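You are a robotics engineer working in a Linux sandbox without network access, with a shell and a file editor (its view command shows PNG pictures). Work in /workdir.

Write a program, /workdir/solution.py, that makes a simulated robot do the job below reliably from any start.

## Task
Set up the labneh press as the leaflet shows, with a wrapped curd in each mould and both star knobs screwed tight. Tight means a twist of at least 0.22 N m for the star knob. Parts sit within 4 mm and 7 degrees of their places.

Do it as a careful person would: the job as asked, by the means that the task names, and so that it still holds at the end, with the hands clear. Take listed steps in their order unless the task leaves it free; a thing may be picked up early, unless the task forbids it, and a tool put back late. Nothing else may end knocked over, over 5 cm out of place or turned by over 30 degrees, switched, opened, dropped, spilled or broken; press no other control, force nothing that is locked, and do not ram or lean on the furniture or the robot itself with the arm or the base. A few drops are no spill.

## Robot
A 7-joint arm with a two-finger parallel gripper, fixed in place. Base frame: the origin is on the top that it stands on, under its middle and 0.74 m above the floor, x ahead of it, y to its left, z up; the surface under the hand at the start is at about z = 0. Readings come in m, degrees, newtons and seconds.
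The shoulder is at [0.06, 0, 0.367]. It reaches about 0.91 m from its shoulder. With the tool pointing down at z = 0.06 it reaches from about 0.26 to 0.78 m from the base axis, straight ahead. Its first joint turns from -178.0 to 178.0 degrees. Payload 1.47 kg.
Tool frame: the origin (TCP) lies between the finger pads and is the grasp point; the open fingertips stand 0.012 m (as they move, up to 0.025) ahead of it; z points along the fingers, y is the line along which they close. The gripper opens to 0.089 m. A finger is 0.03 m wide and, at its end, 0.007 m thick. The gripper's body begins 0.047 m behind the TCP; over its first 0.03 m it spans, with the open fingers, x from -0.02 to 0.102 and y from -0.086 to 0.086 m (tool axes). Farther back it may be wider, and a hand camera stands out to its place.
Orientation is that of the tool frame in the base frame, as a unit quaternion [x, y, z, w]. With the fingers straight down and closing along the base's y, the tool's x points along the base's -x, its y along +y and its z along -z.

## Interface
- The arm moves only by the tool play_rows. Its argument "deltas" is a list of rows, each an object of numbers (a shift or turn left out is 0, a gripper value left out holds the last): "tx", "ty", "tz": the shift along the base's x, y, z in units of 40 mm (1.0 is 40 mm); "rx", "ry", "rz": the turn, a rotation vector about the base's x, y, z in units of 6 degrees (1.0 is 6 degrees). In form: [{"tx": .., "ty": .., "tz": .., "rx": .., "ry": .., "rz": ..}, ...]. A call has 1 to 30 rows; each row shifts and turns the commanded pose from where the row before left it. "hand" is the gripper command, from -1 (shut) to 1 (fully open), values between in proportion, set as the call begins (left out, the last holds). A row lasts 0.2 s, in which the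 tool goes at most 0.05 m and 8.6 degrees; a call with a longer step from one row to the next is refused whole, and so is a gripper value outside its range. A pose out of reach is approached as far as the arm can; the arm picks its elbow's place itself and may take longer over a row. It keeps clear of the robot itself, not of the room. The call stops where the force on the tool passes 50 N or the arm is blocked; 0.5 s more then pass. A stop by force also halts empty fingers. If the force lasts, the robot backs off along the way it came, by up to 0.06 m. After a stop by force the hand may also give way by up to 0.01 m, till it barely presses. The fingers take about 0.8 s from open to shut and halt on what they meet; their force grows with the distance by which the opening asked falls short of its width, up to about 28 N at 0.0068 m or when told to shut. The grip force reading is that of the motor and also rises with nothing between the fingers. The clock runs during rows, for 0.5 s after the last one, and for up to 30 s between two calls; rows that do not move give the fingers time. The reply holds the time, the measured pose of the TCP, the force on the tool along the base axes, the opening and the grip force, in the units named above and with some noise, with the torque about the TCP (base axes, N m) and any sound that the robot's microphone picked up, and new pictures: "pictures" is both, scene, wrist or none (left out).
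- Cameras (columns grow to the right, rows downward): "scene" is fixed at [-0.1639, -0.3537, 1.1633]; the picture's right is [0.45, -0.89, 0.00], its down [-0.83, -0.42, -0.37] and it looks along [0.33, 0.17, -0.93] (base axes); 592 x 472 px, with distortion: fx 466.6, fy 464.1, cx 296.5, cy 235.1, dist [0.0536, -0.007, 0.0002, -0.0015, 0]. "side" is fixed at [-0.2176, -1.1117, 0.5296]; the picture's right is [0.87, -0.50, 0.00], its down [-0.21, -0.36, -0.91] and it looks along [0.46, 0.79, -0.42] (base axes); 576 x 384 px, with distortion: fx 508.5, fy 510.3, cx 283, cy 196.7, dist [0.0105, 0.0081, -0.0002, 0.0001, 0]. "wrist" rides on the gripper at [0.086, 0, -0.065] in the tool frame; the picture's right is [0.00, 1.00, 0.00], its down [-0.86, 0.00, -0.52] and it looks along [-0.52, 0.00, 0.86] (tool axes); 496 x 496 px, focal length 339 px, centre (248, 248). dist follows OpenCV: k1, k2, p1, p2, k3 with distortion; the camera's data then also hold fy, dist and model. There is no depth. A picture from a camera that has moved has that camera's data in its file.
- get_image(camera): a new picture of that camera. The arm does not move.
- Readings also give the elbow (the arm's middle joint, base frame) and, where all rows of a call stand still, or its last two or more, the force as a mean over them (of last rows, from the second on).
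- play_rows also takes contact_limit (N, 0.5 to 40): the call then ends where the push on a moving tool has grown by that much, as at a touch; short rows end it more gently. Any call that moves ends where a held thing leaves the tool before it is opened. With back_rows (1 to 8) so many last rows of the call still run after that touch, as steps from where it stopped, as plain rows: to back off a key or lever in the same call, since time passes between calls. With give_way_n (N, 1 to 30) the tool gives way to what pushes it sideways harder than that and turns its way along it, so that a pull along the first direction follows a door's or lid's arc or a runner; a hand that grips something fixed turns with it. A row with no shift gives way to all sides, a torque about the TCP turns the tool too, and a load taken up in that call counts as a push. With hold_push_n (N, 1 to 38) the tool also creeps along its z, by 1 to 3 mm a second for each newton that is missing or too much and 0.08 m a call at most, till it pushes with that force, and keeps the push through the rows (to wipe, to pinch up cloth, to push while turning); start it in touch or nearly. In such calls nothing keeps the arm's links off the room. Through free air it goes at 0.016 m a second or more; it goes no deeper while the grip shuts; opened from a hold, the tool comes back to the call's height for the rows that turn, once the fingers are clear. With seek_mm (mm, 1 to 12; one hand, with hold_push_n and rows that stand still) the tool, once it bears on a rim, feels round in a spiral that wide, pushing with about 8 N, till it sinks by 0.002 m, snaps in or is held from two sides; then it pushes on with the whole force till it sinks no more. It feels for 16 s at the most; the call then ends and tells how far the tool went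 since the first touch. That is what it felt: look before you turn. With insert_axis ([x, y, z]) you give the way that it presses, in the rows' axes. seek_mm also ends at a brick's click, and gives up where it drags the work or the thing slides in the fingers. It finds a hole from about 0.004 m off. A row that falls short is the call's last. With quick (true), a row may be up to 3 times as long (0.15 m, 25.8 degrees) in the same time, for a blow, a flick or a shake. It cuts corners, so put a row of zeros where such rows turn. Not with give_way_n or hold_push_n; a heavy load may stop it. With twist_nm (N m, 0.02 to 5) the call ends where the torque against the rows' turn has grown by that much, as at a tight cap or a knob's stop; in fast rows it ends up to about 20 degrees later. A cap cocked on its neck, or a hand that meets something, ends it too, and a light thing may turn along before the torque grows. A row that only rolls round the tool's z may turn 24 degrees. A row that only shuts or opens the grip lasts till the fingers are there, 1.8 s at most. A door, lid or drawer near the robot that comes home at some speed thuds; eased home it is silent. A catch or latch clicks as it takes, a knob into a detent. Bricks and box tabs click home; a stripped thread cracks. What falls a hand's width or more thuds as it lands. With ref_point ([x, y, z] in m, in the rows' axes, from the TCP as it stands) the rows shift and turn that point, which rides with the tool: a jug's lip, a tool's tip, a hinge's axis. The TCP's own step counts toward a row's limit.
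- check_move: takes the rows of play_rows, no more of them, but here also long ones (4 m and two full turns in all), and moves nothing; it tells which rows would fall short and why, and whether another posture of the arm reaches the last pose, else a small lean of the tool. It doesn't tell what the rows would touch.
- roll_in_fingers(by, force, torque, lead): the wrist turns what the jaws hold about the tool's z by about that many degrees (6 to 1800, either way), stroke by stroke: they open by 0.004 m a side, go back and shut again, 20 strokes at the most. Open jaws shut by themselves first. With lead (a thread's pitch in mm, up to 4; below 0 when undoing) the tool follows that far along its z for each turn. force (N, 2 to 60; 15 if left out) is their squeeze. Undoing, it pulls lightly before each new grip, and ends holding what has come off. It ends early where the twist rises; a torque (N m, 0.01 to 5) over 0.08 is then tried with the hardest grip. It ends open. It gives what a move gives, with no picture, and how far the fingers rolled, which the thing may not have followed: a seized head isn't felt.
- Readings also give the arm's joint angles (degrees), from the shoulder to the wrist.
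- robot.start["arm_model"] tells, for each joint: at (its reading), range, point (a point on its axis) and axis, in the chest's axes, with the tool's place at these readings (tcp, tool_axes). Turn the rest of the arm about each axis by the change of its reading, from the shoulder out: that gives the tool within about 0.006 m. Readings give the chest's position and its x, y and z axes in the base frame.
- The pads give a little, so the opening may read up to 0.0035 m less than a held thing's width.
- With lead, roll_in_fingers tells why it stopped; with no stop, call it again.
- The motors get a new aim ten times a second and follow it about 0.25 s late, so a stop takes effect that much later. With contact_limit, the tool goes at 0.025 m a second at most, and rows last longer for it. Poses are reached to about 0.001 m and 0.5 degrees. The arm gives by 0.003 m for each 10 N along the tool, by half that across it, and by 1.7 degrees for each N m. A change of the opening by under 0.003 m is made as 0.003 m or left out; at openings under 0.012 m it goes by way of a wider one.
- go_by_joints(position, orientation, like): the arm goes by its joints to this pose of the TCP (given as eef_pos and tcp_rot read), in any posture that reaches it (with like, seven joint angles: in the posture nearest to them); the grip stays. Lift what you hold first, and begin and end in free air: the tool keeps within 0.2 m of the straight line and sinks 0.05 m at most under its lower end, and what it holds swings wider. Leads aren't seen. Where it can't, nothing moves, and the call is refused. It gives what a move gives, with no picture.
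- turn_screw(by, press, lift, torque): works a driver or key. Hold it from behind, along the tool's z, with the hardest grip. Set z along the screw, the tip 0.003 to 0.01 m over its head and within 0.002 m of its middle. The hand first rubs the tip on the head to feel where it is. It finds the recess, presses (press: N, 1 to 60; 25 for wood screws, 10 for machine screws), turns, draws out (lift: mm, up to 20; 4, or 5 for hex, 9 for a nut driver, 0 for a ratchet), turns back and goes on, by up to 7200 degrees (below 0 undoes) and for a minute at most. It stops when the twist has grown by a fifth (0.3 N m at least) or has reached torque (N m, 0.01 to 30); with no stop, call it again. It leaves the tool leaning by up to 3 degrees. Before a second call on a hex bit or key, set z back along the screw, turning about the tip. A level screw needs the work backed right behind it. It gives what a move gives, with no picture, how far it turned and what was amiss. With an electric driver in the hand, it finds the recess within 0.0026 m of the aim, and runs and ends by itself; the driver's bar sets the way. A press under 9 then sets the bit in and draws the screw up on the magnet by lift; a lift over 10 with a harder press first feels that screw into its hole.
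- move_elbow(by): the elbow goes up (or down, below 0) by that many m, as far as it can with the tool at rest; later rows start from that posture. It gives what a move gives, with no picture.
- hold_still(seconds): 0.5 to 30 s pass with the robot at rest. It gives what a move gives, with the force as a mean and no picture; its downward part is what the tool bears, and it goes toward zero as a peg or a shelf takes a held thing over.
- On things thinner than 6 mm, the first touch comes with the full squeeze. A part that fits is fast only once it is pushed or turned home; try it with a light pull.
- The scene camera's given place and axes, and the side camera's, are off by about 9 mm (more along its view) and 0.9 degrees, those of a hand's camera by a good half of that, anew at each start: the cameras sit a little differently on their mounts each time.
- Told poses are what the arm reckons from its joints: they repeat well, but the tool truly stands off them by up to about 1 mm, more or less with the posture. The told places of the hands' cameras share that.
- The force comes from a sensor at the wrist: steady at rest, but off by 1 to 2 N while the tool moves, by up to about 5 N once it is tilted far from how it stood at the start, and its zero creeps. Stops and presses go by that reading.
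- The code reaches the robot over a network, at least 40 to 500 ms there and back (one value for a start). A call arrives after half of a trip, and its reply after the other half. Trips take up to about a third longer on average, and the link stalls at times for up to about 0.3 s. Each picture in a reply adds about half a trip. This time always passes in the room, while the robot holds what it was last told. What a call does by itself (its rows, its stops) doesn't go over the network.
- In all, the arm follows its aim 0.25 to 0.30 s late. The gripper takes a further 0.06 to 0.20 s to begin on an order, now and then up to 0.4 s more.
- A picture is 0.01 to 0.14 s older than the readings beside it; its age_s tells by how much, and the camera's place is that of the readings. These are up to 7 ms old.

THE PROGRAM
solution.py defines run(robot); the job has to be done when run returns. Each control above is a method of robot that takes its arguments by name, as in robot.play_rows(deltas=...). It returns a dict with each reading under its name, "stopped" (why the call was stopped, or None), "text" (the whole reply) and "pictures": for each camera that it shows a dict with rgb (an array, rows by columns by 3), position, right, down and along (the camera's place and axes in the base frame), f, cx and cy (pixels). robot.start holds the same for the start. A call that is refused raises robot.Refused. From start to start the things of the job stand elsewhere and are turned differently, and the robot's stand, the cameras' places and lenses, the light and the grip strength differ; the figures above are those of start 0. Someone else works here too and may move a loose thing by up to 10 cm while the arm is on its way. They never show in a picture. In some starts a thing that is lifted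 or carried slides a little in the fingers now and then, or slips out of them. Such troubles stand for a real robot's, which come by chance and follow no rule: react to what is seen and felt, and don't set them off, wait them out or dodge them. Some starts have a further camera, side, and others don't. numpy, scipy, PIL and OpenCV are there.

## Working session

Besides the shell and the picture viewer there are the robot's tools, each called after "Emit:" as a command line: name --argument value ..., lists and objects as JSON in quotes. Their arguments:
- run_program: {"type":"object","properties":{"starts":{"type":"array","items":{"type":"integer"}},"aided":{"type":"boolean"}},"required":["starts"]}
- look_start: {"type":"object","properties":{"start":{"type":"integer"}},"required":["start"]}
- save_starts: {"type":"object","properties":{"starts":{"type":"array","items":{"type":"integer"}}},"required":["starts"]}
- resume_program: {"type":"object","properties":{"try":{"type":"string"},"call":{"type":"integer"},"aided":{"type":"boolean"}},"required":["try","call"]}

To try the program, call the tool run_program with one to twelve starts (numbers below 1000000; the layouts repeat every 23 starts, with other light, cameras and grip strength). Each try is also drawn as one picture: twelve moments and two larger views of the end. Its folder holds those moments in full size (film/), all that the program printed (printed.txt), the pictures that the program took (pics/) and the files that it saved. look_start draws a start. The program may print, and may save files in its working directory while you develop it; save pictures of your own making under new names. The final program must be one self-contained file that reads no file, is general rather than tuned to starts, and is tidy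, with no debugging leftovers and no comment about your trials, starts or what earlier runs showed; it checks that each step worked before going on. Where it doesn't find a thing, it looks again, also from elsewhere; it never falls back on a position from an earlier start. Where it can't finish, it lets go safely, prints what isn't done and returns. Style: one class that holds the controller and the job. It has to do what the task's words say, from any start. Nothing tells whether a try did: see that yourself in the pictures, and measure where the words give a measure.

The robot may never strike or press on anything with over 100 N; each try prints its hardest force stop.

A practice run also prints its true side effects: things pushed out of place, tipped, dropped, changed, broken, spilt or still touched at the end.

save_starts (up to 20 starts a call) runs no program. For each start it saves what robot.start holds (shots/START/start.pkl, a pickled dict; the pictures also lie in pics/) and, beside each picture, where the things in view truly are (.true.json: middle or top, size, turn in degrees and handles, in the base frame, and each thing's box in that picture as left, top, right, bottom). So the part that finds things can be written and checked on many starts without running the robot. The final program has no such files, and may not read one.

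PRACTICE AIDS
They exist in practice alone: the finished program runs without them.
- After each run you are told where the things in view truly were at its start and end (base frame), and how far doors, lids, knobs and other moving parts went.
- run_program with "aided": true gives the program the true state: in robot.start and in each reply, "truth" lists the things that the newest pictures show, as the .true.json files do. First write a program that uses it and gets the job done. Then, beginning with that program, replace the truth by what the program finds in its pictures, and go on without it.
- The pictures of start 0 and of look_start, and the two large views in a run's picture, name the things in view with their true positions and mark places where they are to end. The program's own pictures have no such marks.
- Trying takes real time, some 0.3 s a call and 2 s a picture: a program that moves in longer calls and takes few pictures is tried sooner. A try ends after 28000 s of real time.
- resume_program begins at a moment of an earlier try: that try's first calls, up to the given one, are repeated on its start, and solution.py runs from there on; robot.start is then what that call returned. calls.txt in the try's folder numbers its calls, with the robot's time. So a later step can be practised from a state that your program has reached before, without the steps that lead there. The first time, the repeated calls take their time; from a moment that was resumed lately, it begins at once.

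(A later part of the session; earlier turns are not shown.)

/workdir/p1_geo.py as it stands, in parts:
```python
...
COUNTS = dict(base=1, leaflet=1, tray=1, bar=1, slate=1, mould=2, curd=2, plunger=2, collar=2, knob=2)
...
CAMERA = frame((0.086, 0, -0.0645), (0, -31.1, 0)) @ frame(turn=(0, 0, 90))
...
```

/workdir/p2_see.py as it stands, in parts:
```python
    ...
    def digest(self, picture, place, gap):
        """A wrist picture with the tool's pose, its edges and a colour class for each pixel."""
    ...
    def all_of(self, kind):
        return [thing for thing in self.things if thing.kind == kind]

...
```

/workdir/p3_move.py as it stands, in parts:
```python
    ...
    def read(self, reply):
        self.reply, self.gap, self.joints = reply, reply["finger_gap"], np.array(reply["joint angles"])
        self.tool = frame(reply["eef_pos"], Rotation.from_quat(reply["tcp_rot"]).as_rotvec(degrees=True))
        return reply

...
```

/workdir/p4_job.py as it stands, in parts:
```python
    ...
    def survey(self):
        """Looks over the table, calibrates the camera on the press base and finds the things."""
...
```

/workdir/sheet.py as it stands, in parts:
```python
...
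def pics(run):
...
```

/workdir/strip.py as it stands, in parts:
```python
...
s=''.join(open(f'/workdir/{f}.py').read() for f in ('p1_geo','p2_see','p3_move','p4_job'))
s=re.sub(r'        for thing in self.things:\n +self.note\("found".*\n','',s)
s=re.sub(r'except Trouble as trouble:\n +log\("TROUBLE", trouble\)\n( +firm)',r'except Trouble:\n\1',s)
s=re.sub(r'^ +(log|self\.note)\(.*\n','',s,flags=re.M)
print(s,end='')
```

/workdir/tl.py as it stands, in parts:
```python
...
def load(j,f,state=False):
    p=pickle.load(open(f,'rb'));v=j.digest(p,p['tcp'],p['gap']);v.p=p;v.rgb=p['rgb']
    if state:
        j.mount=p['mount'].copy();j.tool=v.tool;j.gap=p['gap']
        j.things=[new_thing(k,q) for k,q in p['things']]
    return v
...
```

View /tmp/sheet_038_start227.png

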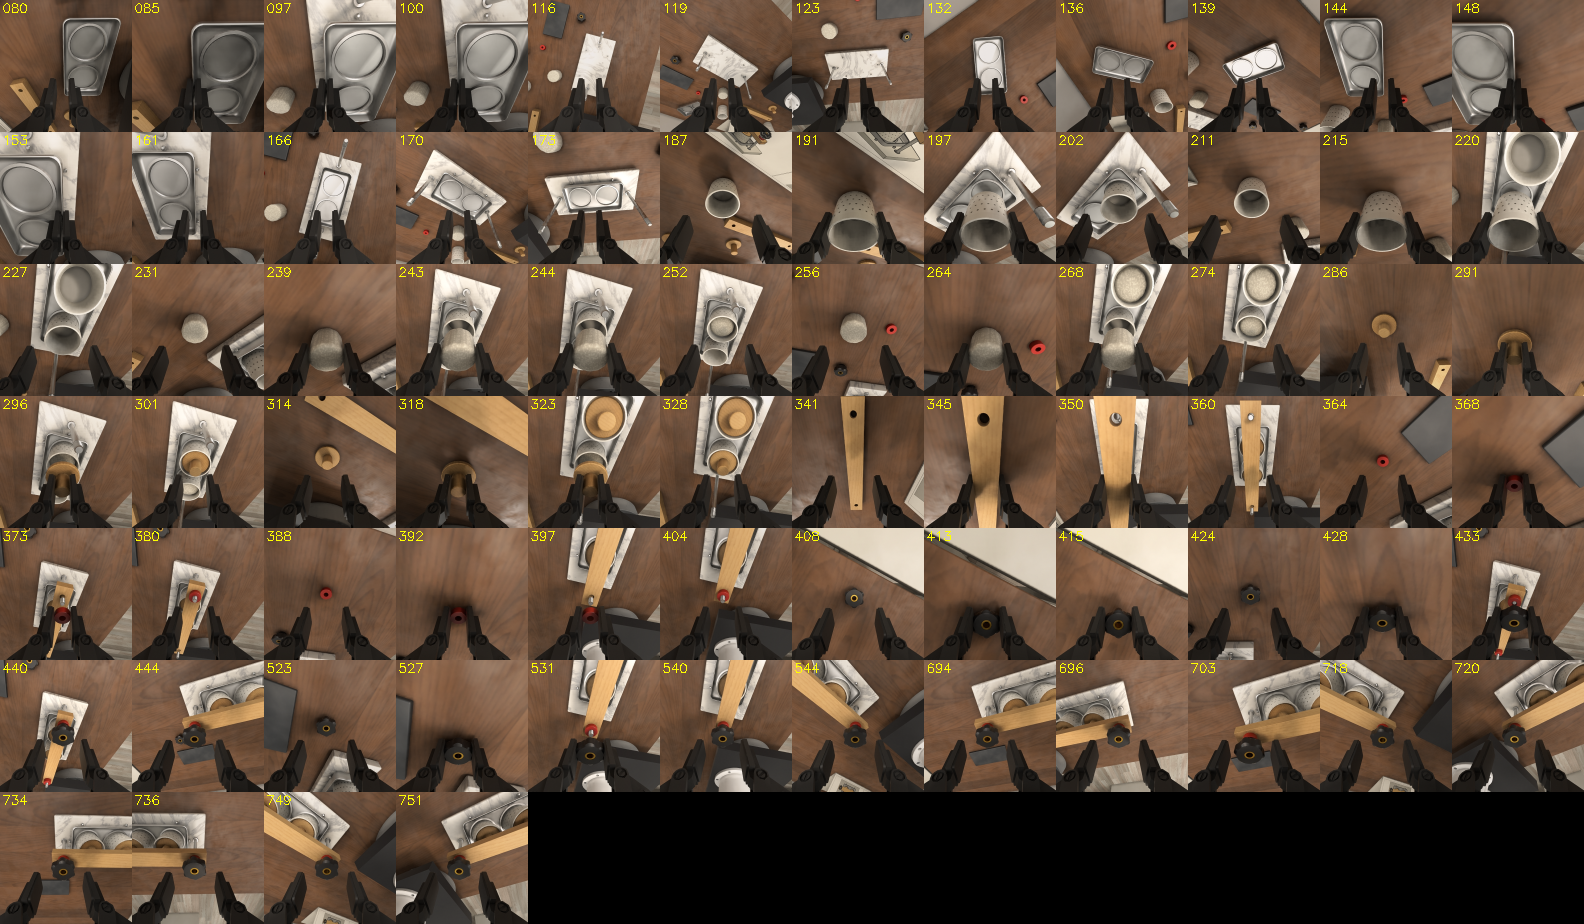

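View /tmp/sheet_038_start219.png

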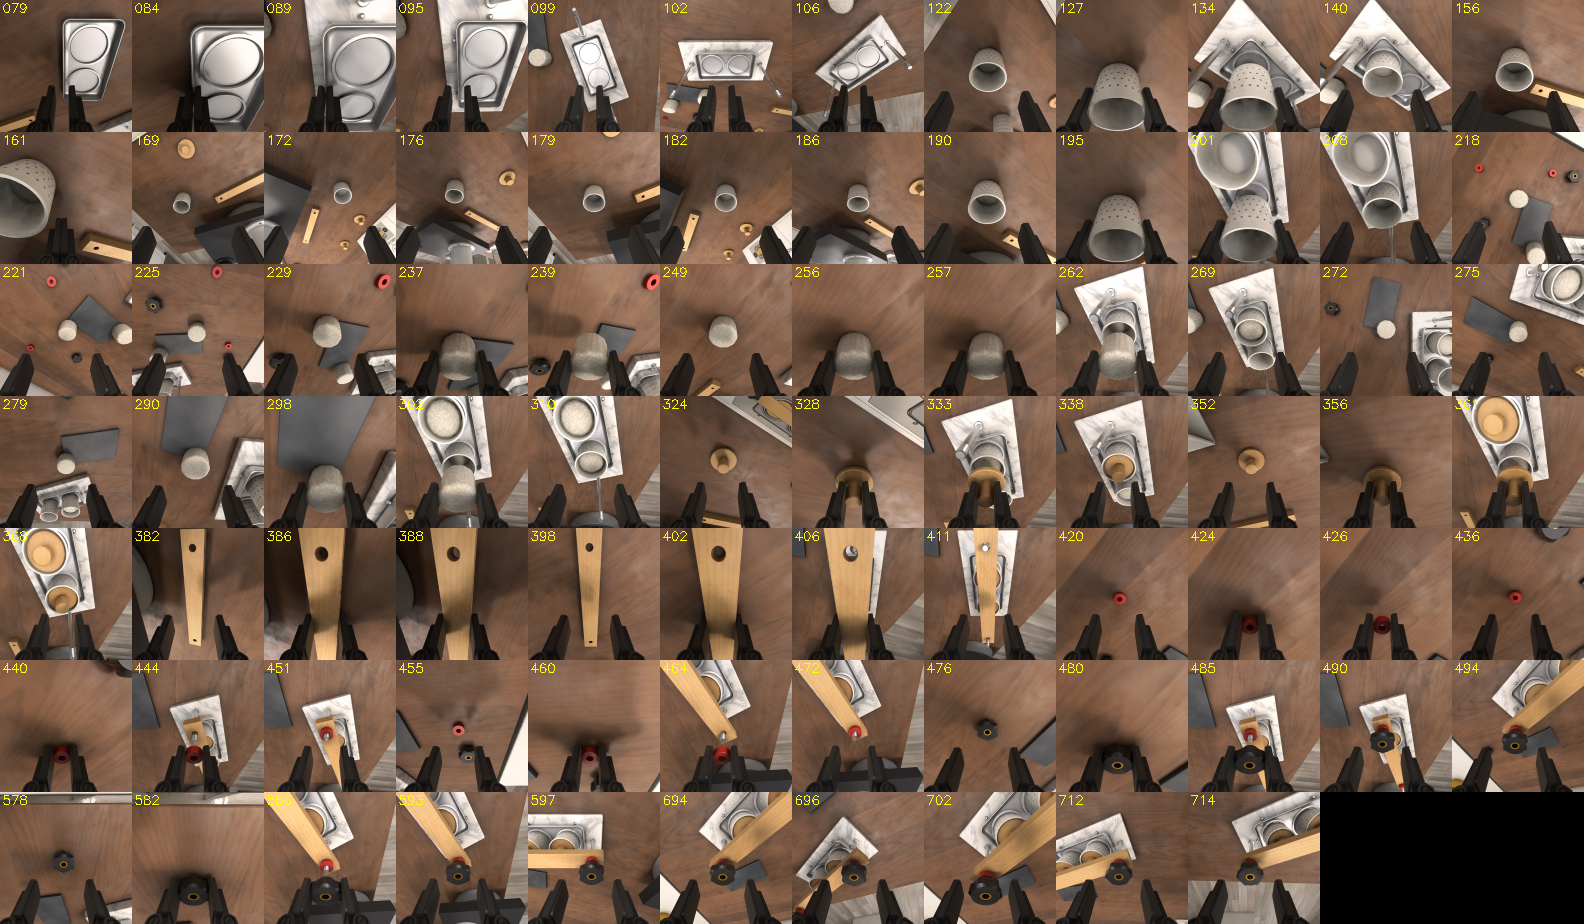

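View /tmp/sheet_037_start202.png

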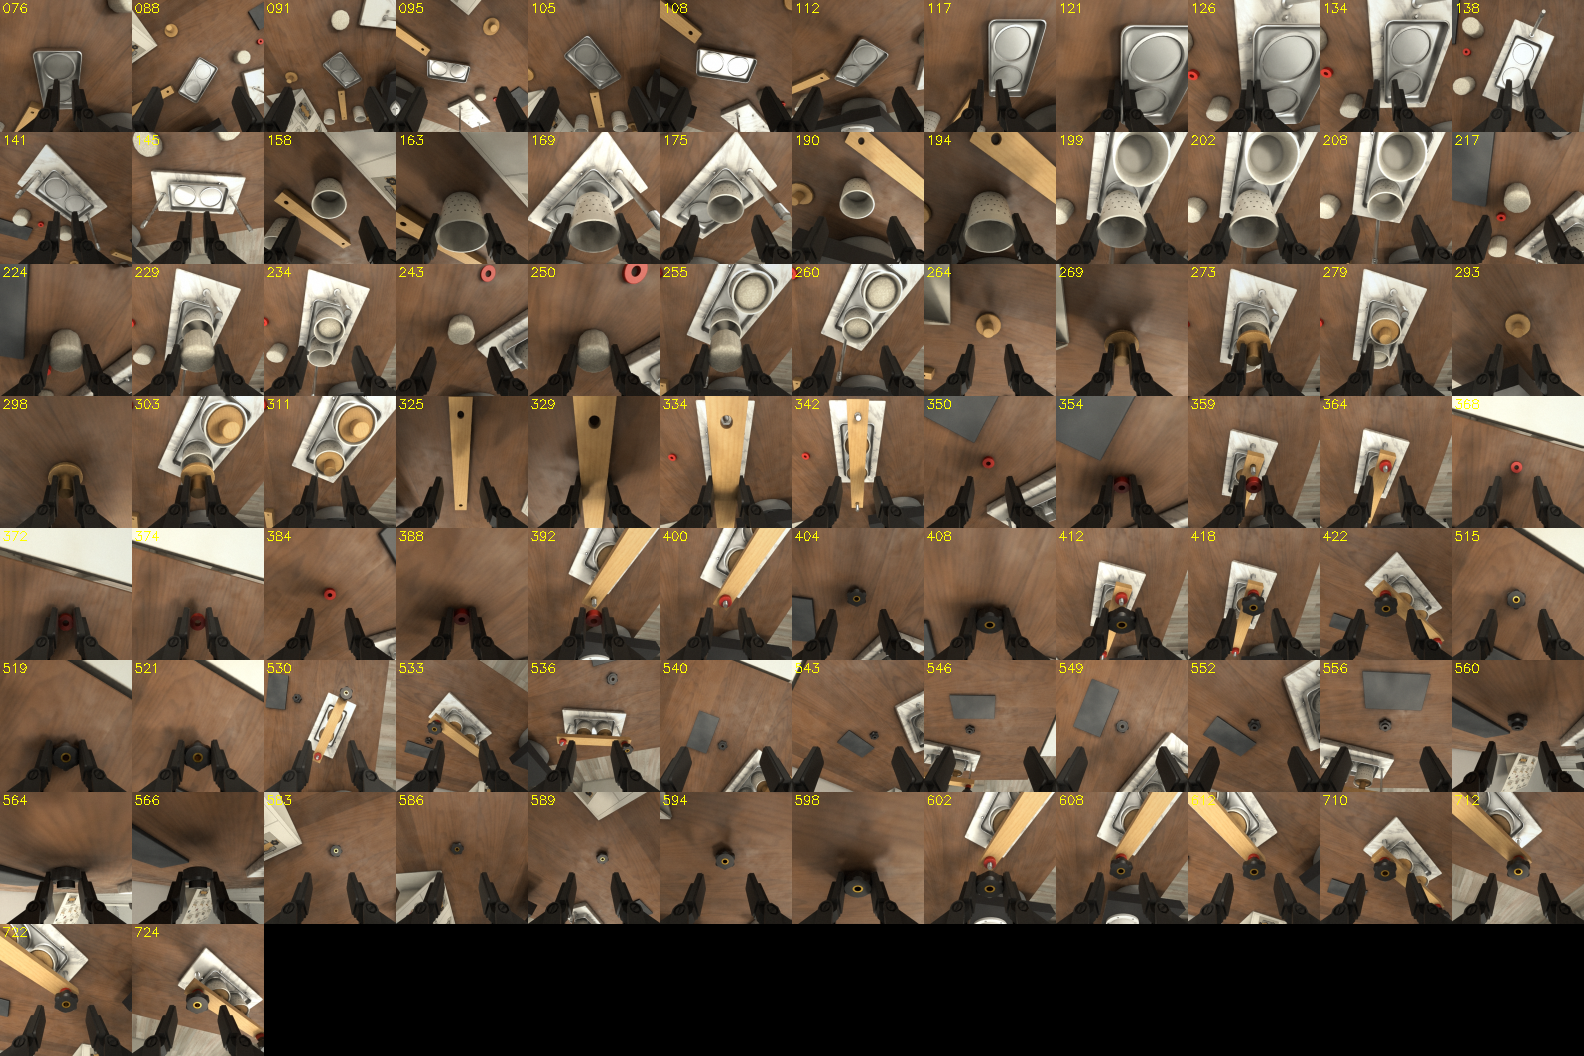

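View /tmp/sheet_037_start203.png

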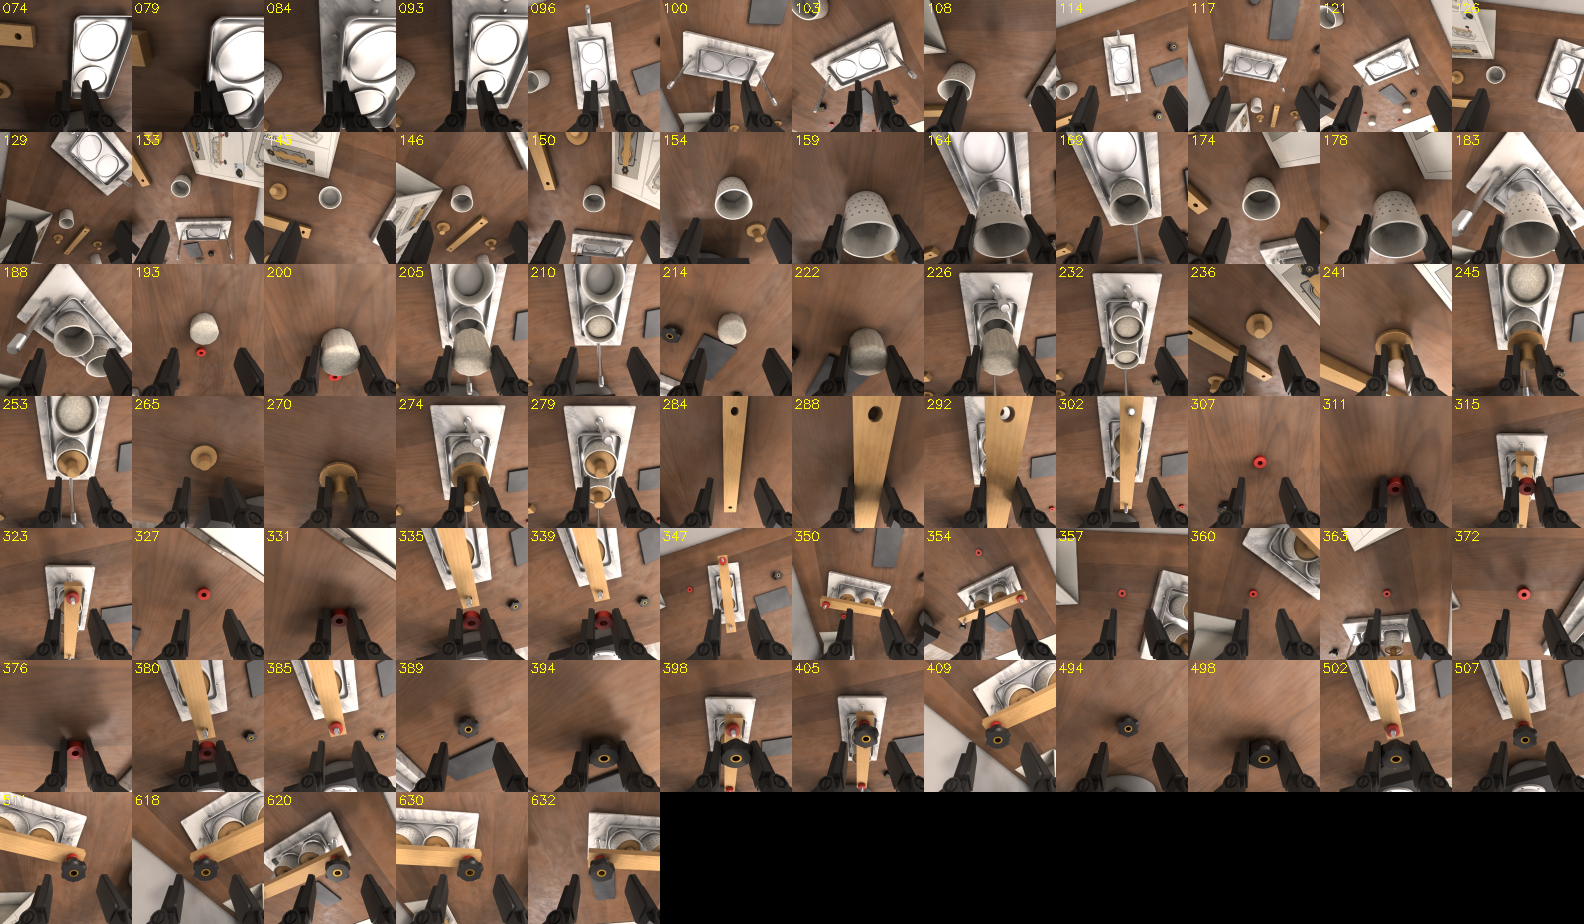

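View /tmp/sheet_037_start205.png

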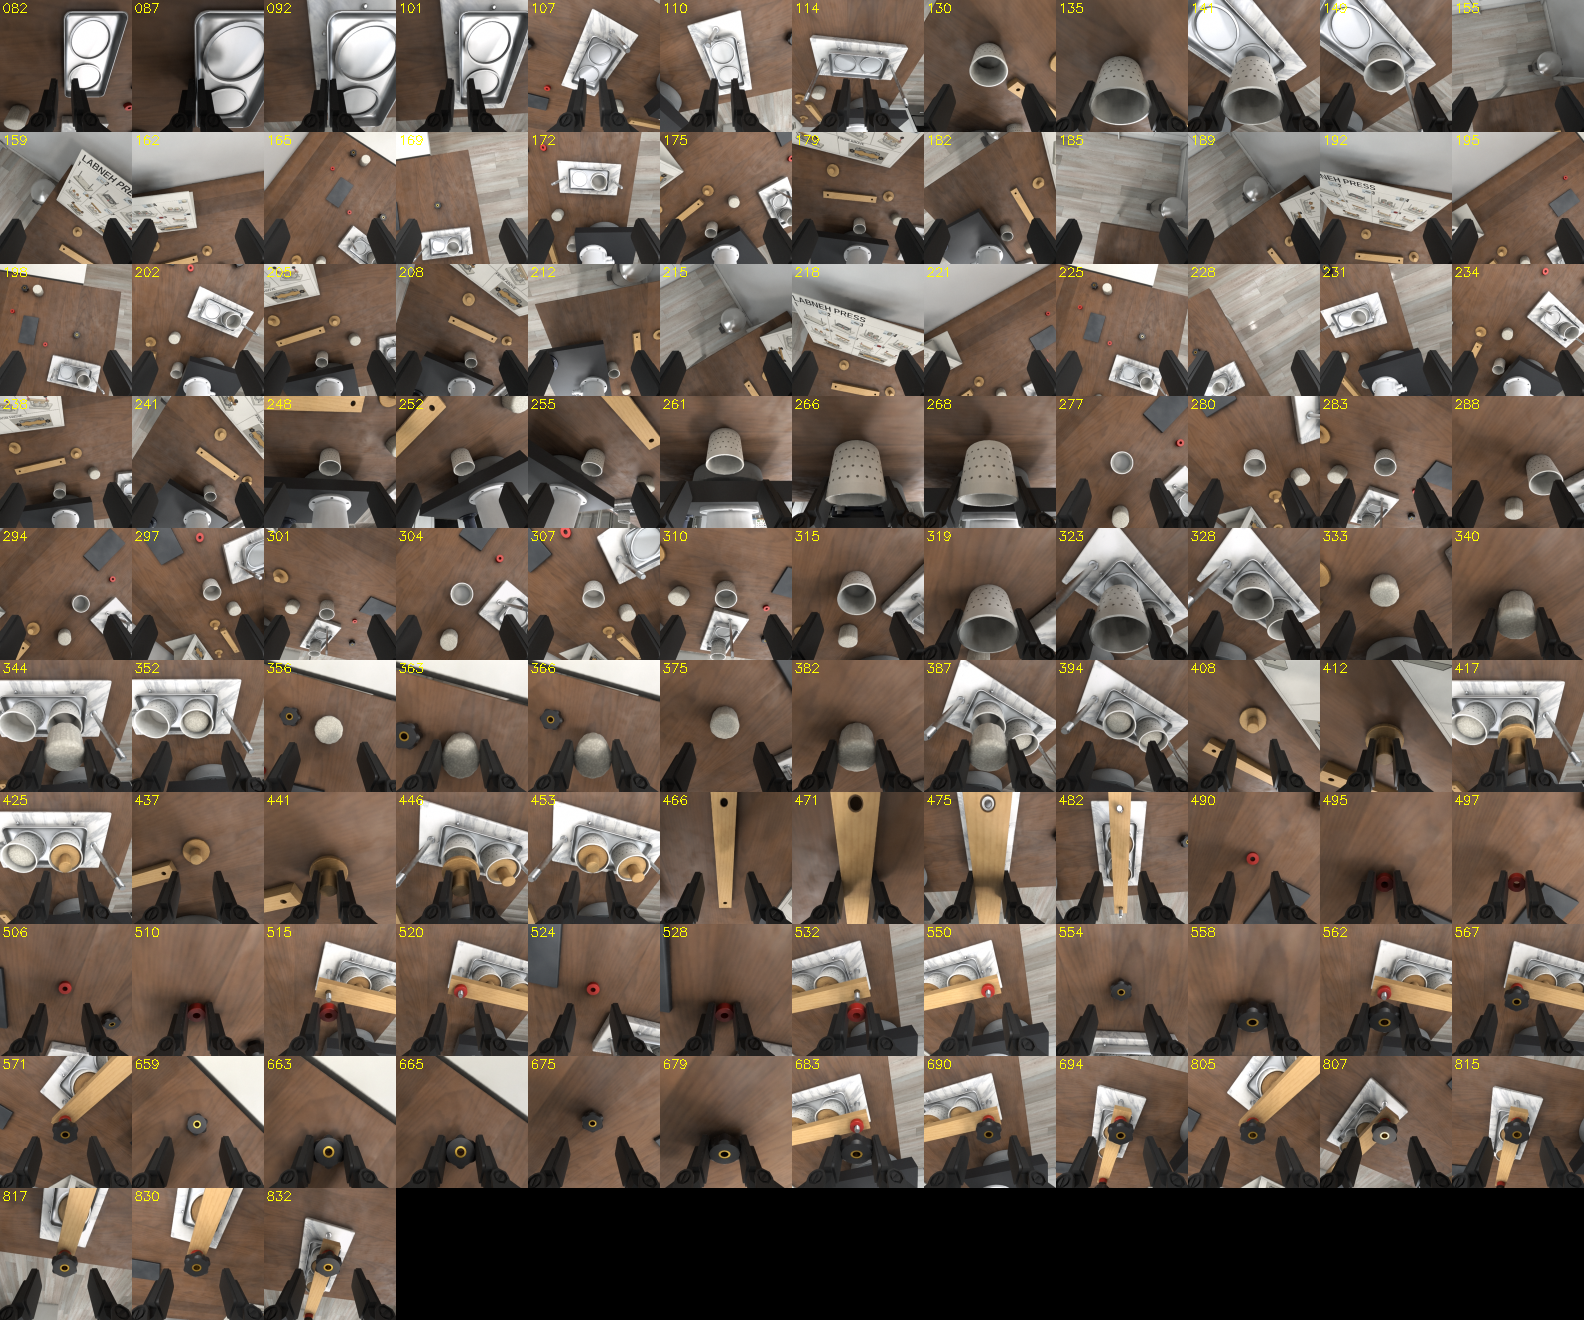

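View /tmp/sheet_037_start207.png

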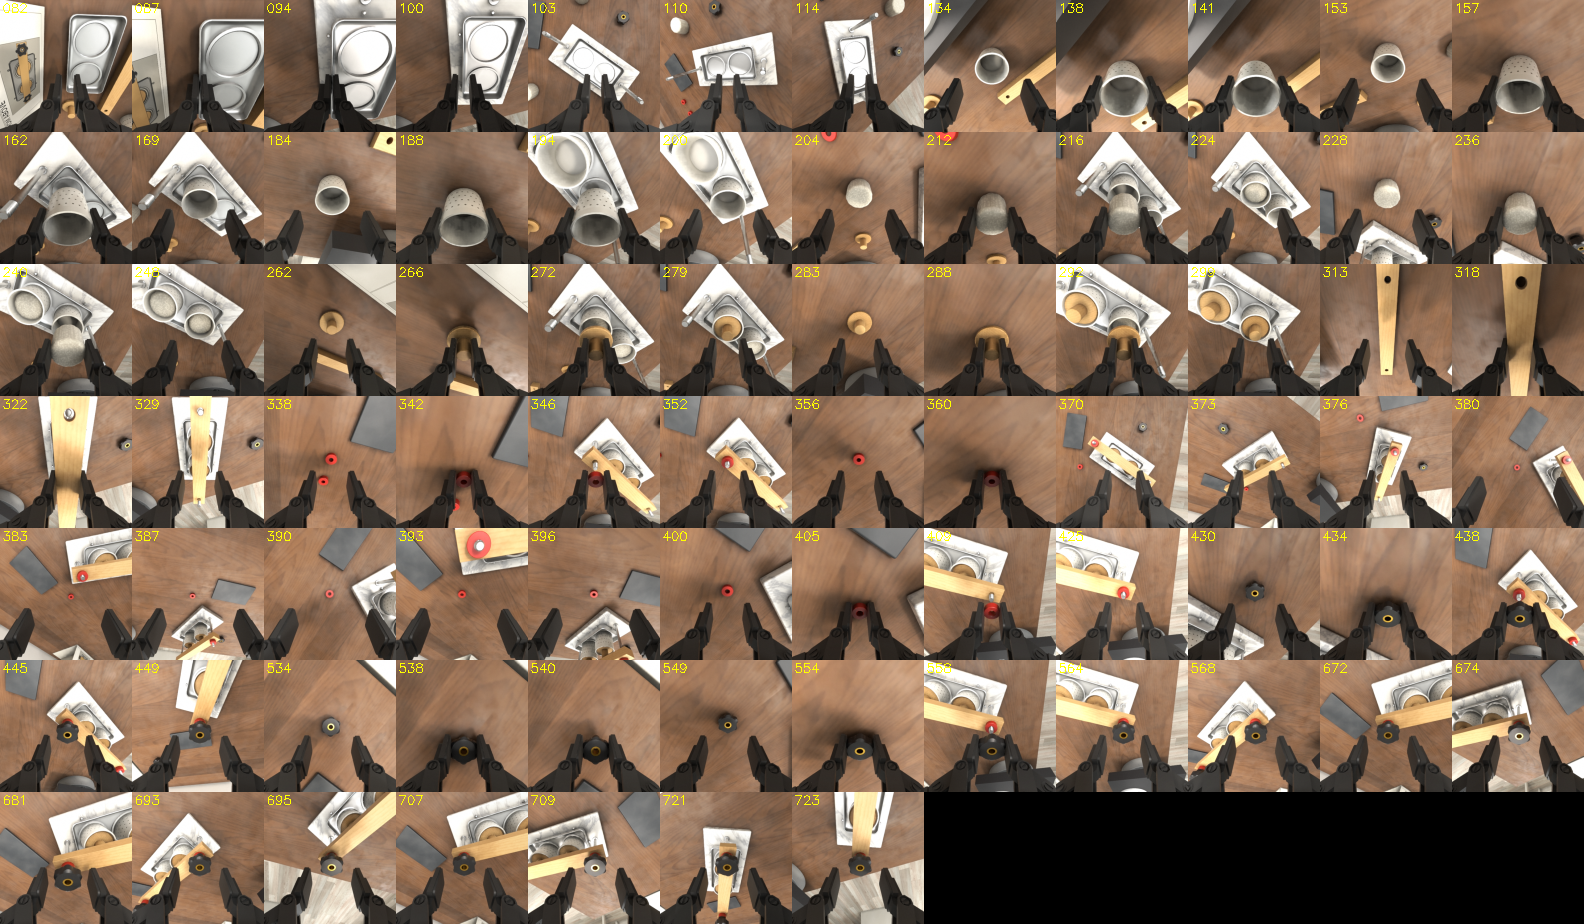

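View /tmp/sheet_037_start208.png

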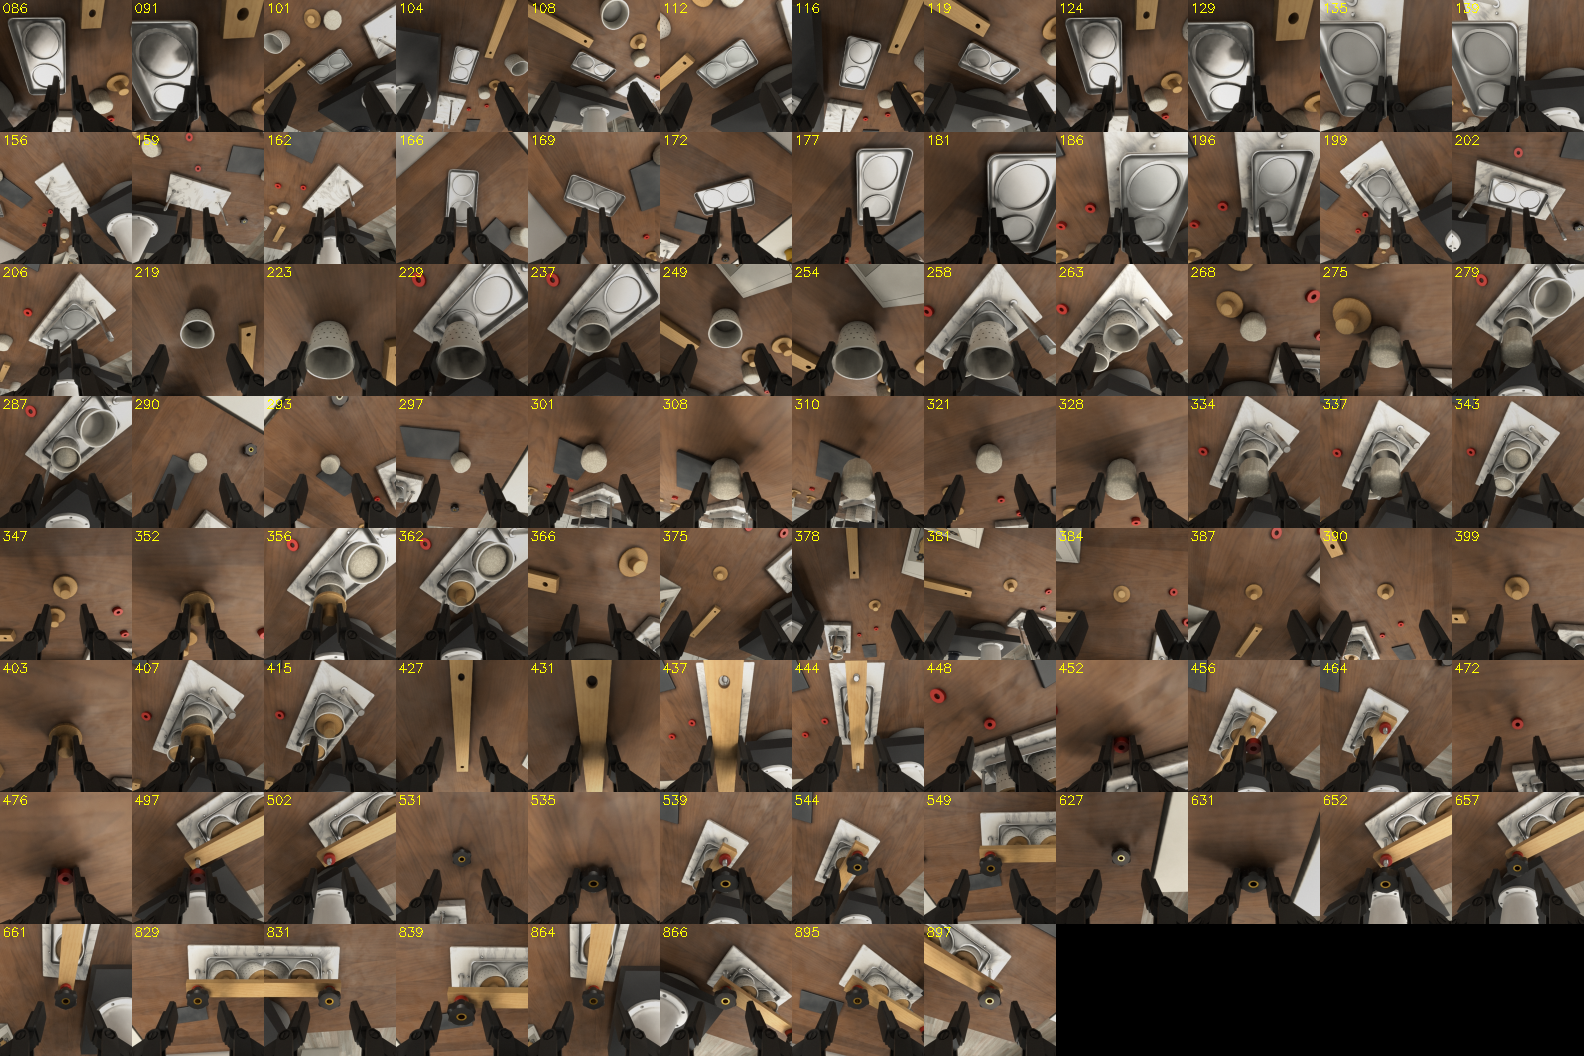

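View /tmp/sheet_037_start209.png

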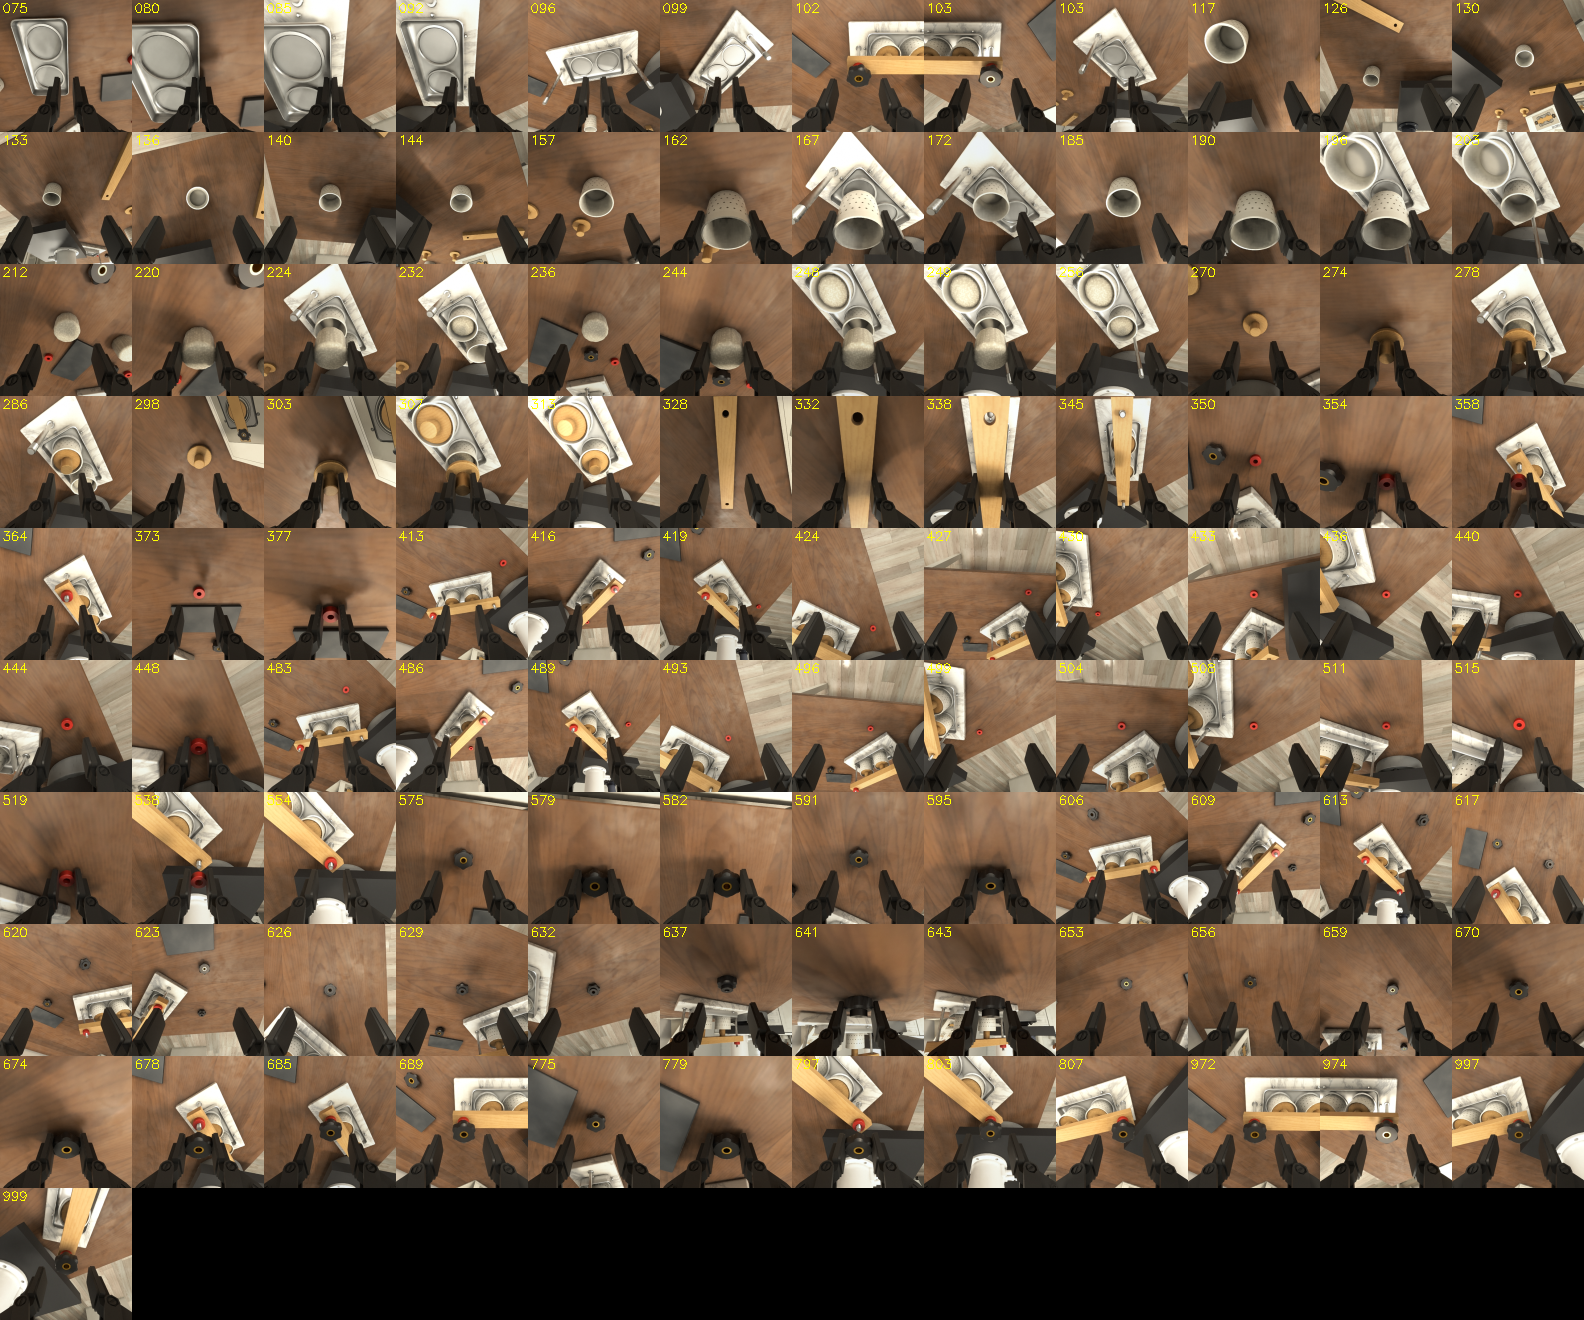

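View /tmp/sheet_037_start210.png

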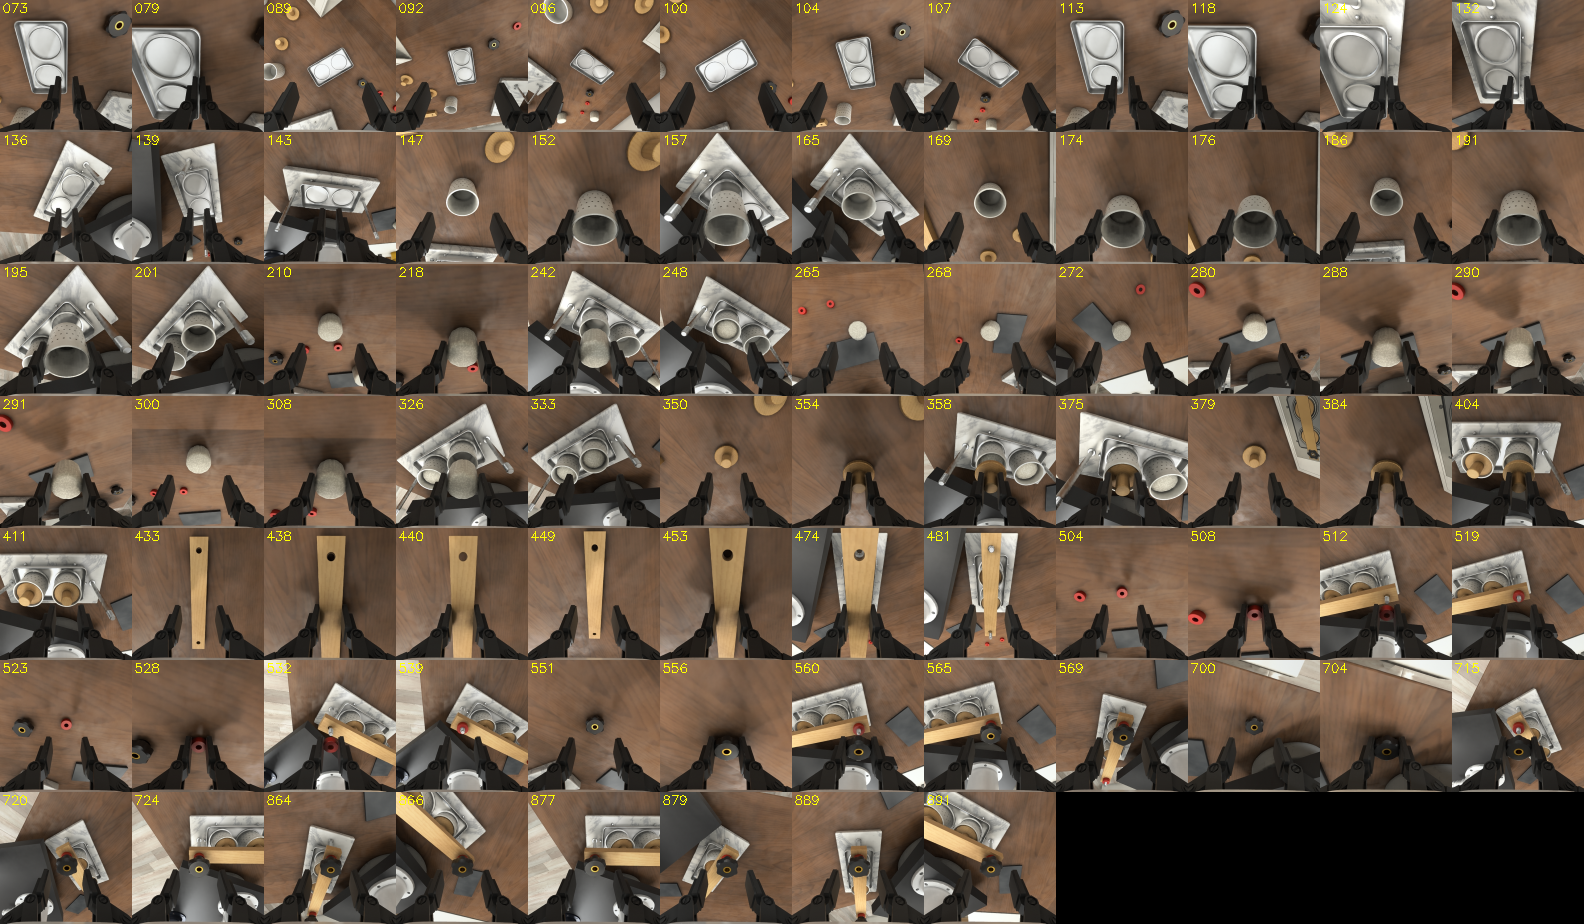

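```bash
cd /workdir && cat tl.py | head -40; cat ed.py; cat strip.py; cat > off.py <<'EOF'
"""Offline replay of a final-build run's survey pictures."""
import glob, json, sys, pickle, numpy as np, cv2
from types import SimpleNamespace
src = ''.join(open(f).read() for f in ('p1_geo.py', 'p2_see.py', 'p3_move.py', 'p4_job.py'))
def log(*a): pass
exec(src)
np.set_printoptions(precision=3, suppress=True, linewidth=170)
START = pickle.load(open('shots/0/start.pkl', 'rb'))
def pictures(run):
    fs = sorted(glob.glob(f'runs/{run}/pics/*_wrist.png'), key=lambda f: int(f.split('/')[-1].split('_')[0]))[1:]
    for f in fs:
        j = json.load(open(f[:-4] + '.json')); j['rgb'] = cv2.imread(f)[..., ::-1].copy(); j['n'] = int(f.split('/')[-1].split('_')[0])
        T = np.c_[j['right'], j['down'], j['along']] @ CAMERA[:3, :3].T
        j['tcp'] = np.array(j['position']) - T @ CAMERA[:3, 3]
        yield j
class Off(LabnehPress):
    def __init__(s, run):
        super().__init__(SimpleNamespace(start=START)); s.pics = list(pictures(run)); s.at = 0
    def note(s, *a, **k): pass
    def take(s, n):
        out = []
        for p in s.pics[s.at:s.at + n]:
            v = s.digest(p, p['tcp'], 0.0888); v.n = p['n']; out.append(v)
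        s.at += n
        return out
    def travel(s, *a): return True
    def overview(s, turn): return s.take(9)
    def scan(s, poses, count=None): s.close = s.take(count); return s.close
    def take_stock(s, kinds, views, **k): s.views = views; return super().take_stock(kinds, views, **k)
EOF
cat > o1.py <<'EOF'
from off import *
from multiprocessing import Pool
def one(run):
    j = Off(run); j.survey()
    miss = [k for k in COUNTS if len(j.all_of(k)) < COUNTS[k]]
    return run, miss, sorted((round(t.quality, 2), t.kind) for t in j.things)[:3]
if __name__ == '__main__':
    with Pool(4) as p:
        for r in p.imap(one, [r.split('/')[1] for r in sorted(glob.glob('runs/03[78]_*'))]): print(r, flush=True)
EOF
time python3 o1.py
```

```text
import sys,time,pickle,glob
from truth import things
src=open('/workdir/p1_geo.py').read()+open('/workdir/p2_see.py').read()+open('/workdir/p3_move.py').read()+open('/workdir/p4_job.py').read()
exec(src)
from mont import mont
np.set_printoptions(precision=4,suppress=True,linewidth=150)
def log(*a): pass
def new(start=0):
    j=LabnehPress(SimpleNamespace(start=pickle.load(open(f'/workdir/shots/{start}/start.pkl','rb'))));j.note=lambda *a,**k:None;return j
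def load(j,f,state=False):
    p=pickle.load(open(f,'rb'));v=j.digest(p,p['tcp'],p['gap']);v.p=p;v.rgb=p['rgb']
    if state:
        j.mount=p['mount'].copy();j.tool=v.tool;j.gap=p['gap']
        j.things=[new_thing(k,q) for k,q in p['things']]
    return v
def T(kind,pose): return new_thing(kind,pose)
def draw(j,v,items,scale=2,crop=None):
    im=cv2.resize(np.ascontiguousarray(v.rgb[...,::-1]),None,fx=scale,fy=scale,interpolation=cv2.INTER_CUBIC);P=[]
    for it in items:
        pts=it if isinstance(it,np.ndarray) else apply(it.pose,j.outline(it,it.pose,v)[0])
        px=(j.project(v,pts)+.5)*scale-.5;P.append(px)
        for x,y in px: cv2.circle(im,(int(round(x)),int(round(y))),1 if scale>1.5 else 0,(0,255,0),-1)
    if crop and len(np.concatenate(P)):
        c=np.concatenate(P).mean(0).astype(int).clip(crop//2,496*scale-crop//2).astype(int);im=im[c[1]-crop//2:c[1]+crop//2,c[0]-crop//2:c[0]+crop//2]
    return im
PAL=np.array([[0,0,0],[40,70,120],[90,90,90],[230,230,230],[0,200,255],[0,0,255]],np.uint8)
import __main__
for _k in ('LabnehPress','SimpleNamespace'): setattr(__main__,_k,globals()[_k])
def at(run,pat,n=0):
    """view number preceding the n-th log line matching pat"""
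    import re
    v=None;out=[]
    for l in open(f'/workdir/runs/{run}/log.txt'):
        if l.startswith('view '): v=int(l.split()[1])
        elif re.search(pat,l): out.append((v,l.strip()))
    return out
def job(run,state='state.pkl'):
    j=new(0); j.__dict__.update(pickle.load(open(f'/workdir/runs/{run}/{state}','rb'))); j.held=None; return j
def vw(j,run,n,state=True): return load(j,f'/workdir/runs/{run}/v{n:03d}.pkl',state)
def sub(f, a, b, n=1):
    s = open('/workdir/' + f).read()
    assert s.count(a) == n, (f, s.count(a), a[:60])
    open('/workdir/' + f, 'w').write(s.replace(a, b))
def between(f, a, b, new):
    s = open('/workdir/' + f).read()
    assert s.count(a) == 1, (f, s.count(a), a)
    i = s.index(a); k = s.index(b, i + 1) if b else len(s)
    open('/workdir/' + f, 'w').write(s[:i] + new + s[k:])
P1, P2, P3, P4 = 'p1_geo.py', 'p2_see.py', 'p3_move.py', 'p4_job.py'
import re
s=''.join(open(f'/workdir/{f}.py').read() for f in ('p1_geo','p2_see','p3_move','p4_job'))
s=re.sub(r'        for thing in self.things:\n +self.note\("found".*\n','',s)
s=re.sub(r'except Trouble as trouble:\n +log\("TROUBLE", trouble\)\n( +firm)',r'except Trouble:\n\1',s)
s=re.sub(r'^ +(log|self\.note)\(.*\n','',s,flags=re.M)
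print(s,end='')
('037_start200', [], [(np.float64(0.34), 'knob'), (np.float64(0.34), 'knob'), (np.float64(0.39), 'plunger')])
('037_start201', [], [(np.float64(0.42), 'base'), (np.float64(0.5), 'knob'), (np.float64(0.5), 'knob')])
('037_start202', [], [(np.float64(0.31), 'knob'), (np.float64(0.34), 'knob'), (np.float64(0.4), 'leaflet')])
('037_start203', [], [(np.float64(0.34), 'base'), (np.float64(0.4), 'knob'), (np.float64(0.41), 'curd')])
('037_start204', [], [(np.float64(0.44), 'knob'), (np.float64(0.45), 'curd'), (np.float64(0.45), 'knob')])
('037_start205', ['mould'], [(np.float64(0.27), 'base'), (np.float64(0.3), 'knob'), (np.float64(0.33), 'leaflet')])
('037_start206', [], [(np.float64(0.3), 'knob'), (np.float64(0.4), 'base'), (np.float64(0.41), 'curd')])
('037_start207', [], [(np.float64(0.21), 'knob'), (np.float64(0.41), 'base'), (np.float64(0.48), 'knob')])
('037_start208', [], [(np.float64(0.36), 'base'), (np.float64(0.4), 'knob'), (np.float64(0.43), 'curd')])
('037_start209', [], [(np.float64(0.38), 'base'), (np.float64(0.47), 'knob'), (np.float64(0.48), 'knob')])
('037_start210', [], [(np.float64(0.29), 'curd'), (np.float64(0.36), 'base'), (np.float64(0.43), 'knob')])
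('037_start211', [], [(np.float64(0.25), 'curd'), (np.float64(0.26), 'knob'), (np.float64(0.34), 'knob')])
('038_start212', ['mould'], [(np.float64(0.41), 'knob'), (np.float64(0.41), 'knob'), (np.float64(0.45), 'base')])
('038_start213', [], [(np.float64(0.39), 'knob'), (np.float64(0.43), 'base'), (np.float64(0.47), 'knob')])
('038_start214', [], [(np.float64(0.41), 'curd'), (np.float64(0.43), 'knob'), (np.float64(0.46), 'curd')])
('038_start215', [], [(np.float64(0.49), 'base'), (np.float64(0.5), 'knob'), (np.float64(0.51), 'knob')])
('038_start216', [], [(np.float64(0.26), 'base'), (np.float64(0.34), 'knob'), (np.float64(0.34), 'leaflet')])
('038_start217', [], [(np.float64(0.47), 'base'), (np.float64(0.51), 'knob'), (np.float64(0.56), 'knob')])
('038_start218', [], [(np.float64(0.29), 'knob'), (np.float64(0.34), 'curd'), (np.float64(0.34), 'knob')])
('038_start219', [], [(np.float64(0.31), 'curd'), (np.float64(0.34), 'knob'), (np.float64(0.36), 'base')])
('038_start220', [], [(np.float64(0.28), 'base'), (np.float64(0.35), 'knob'), (np.float64(0.37), 'knob')])
('038_start221', [], [(np.float64(0.35), 'knob'), (np.float64(0.39), 'knob'), (np.float64(0.49), 'curd')])
('038_start222', [], [(np.float64(0.31), 'knob'), (np.float64(0.32), 'base'), (np.float64(0.36), 'knob')])
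('038_start227', [], [(np.float64(0.37), 'curd'), (np.float64(0.44), 'knob'), (np.float64(0.46), 'base')])
real	4m43.015s
user	8m42.680s
sys	0m22.460s
```

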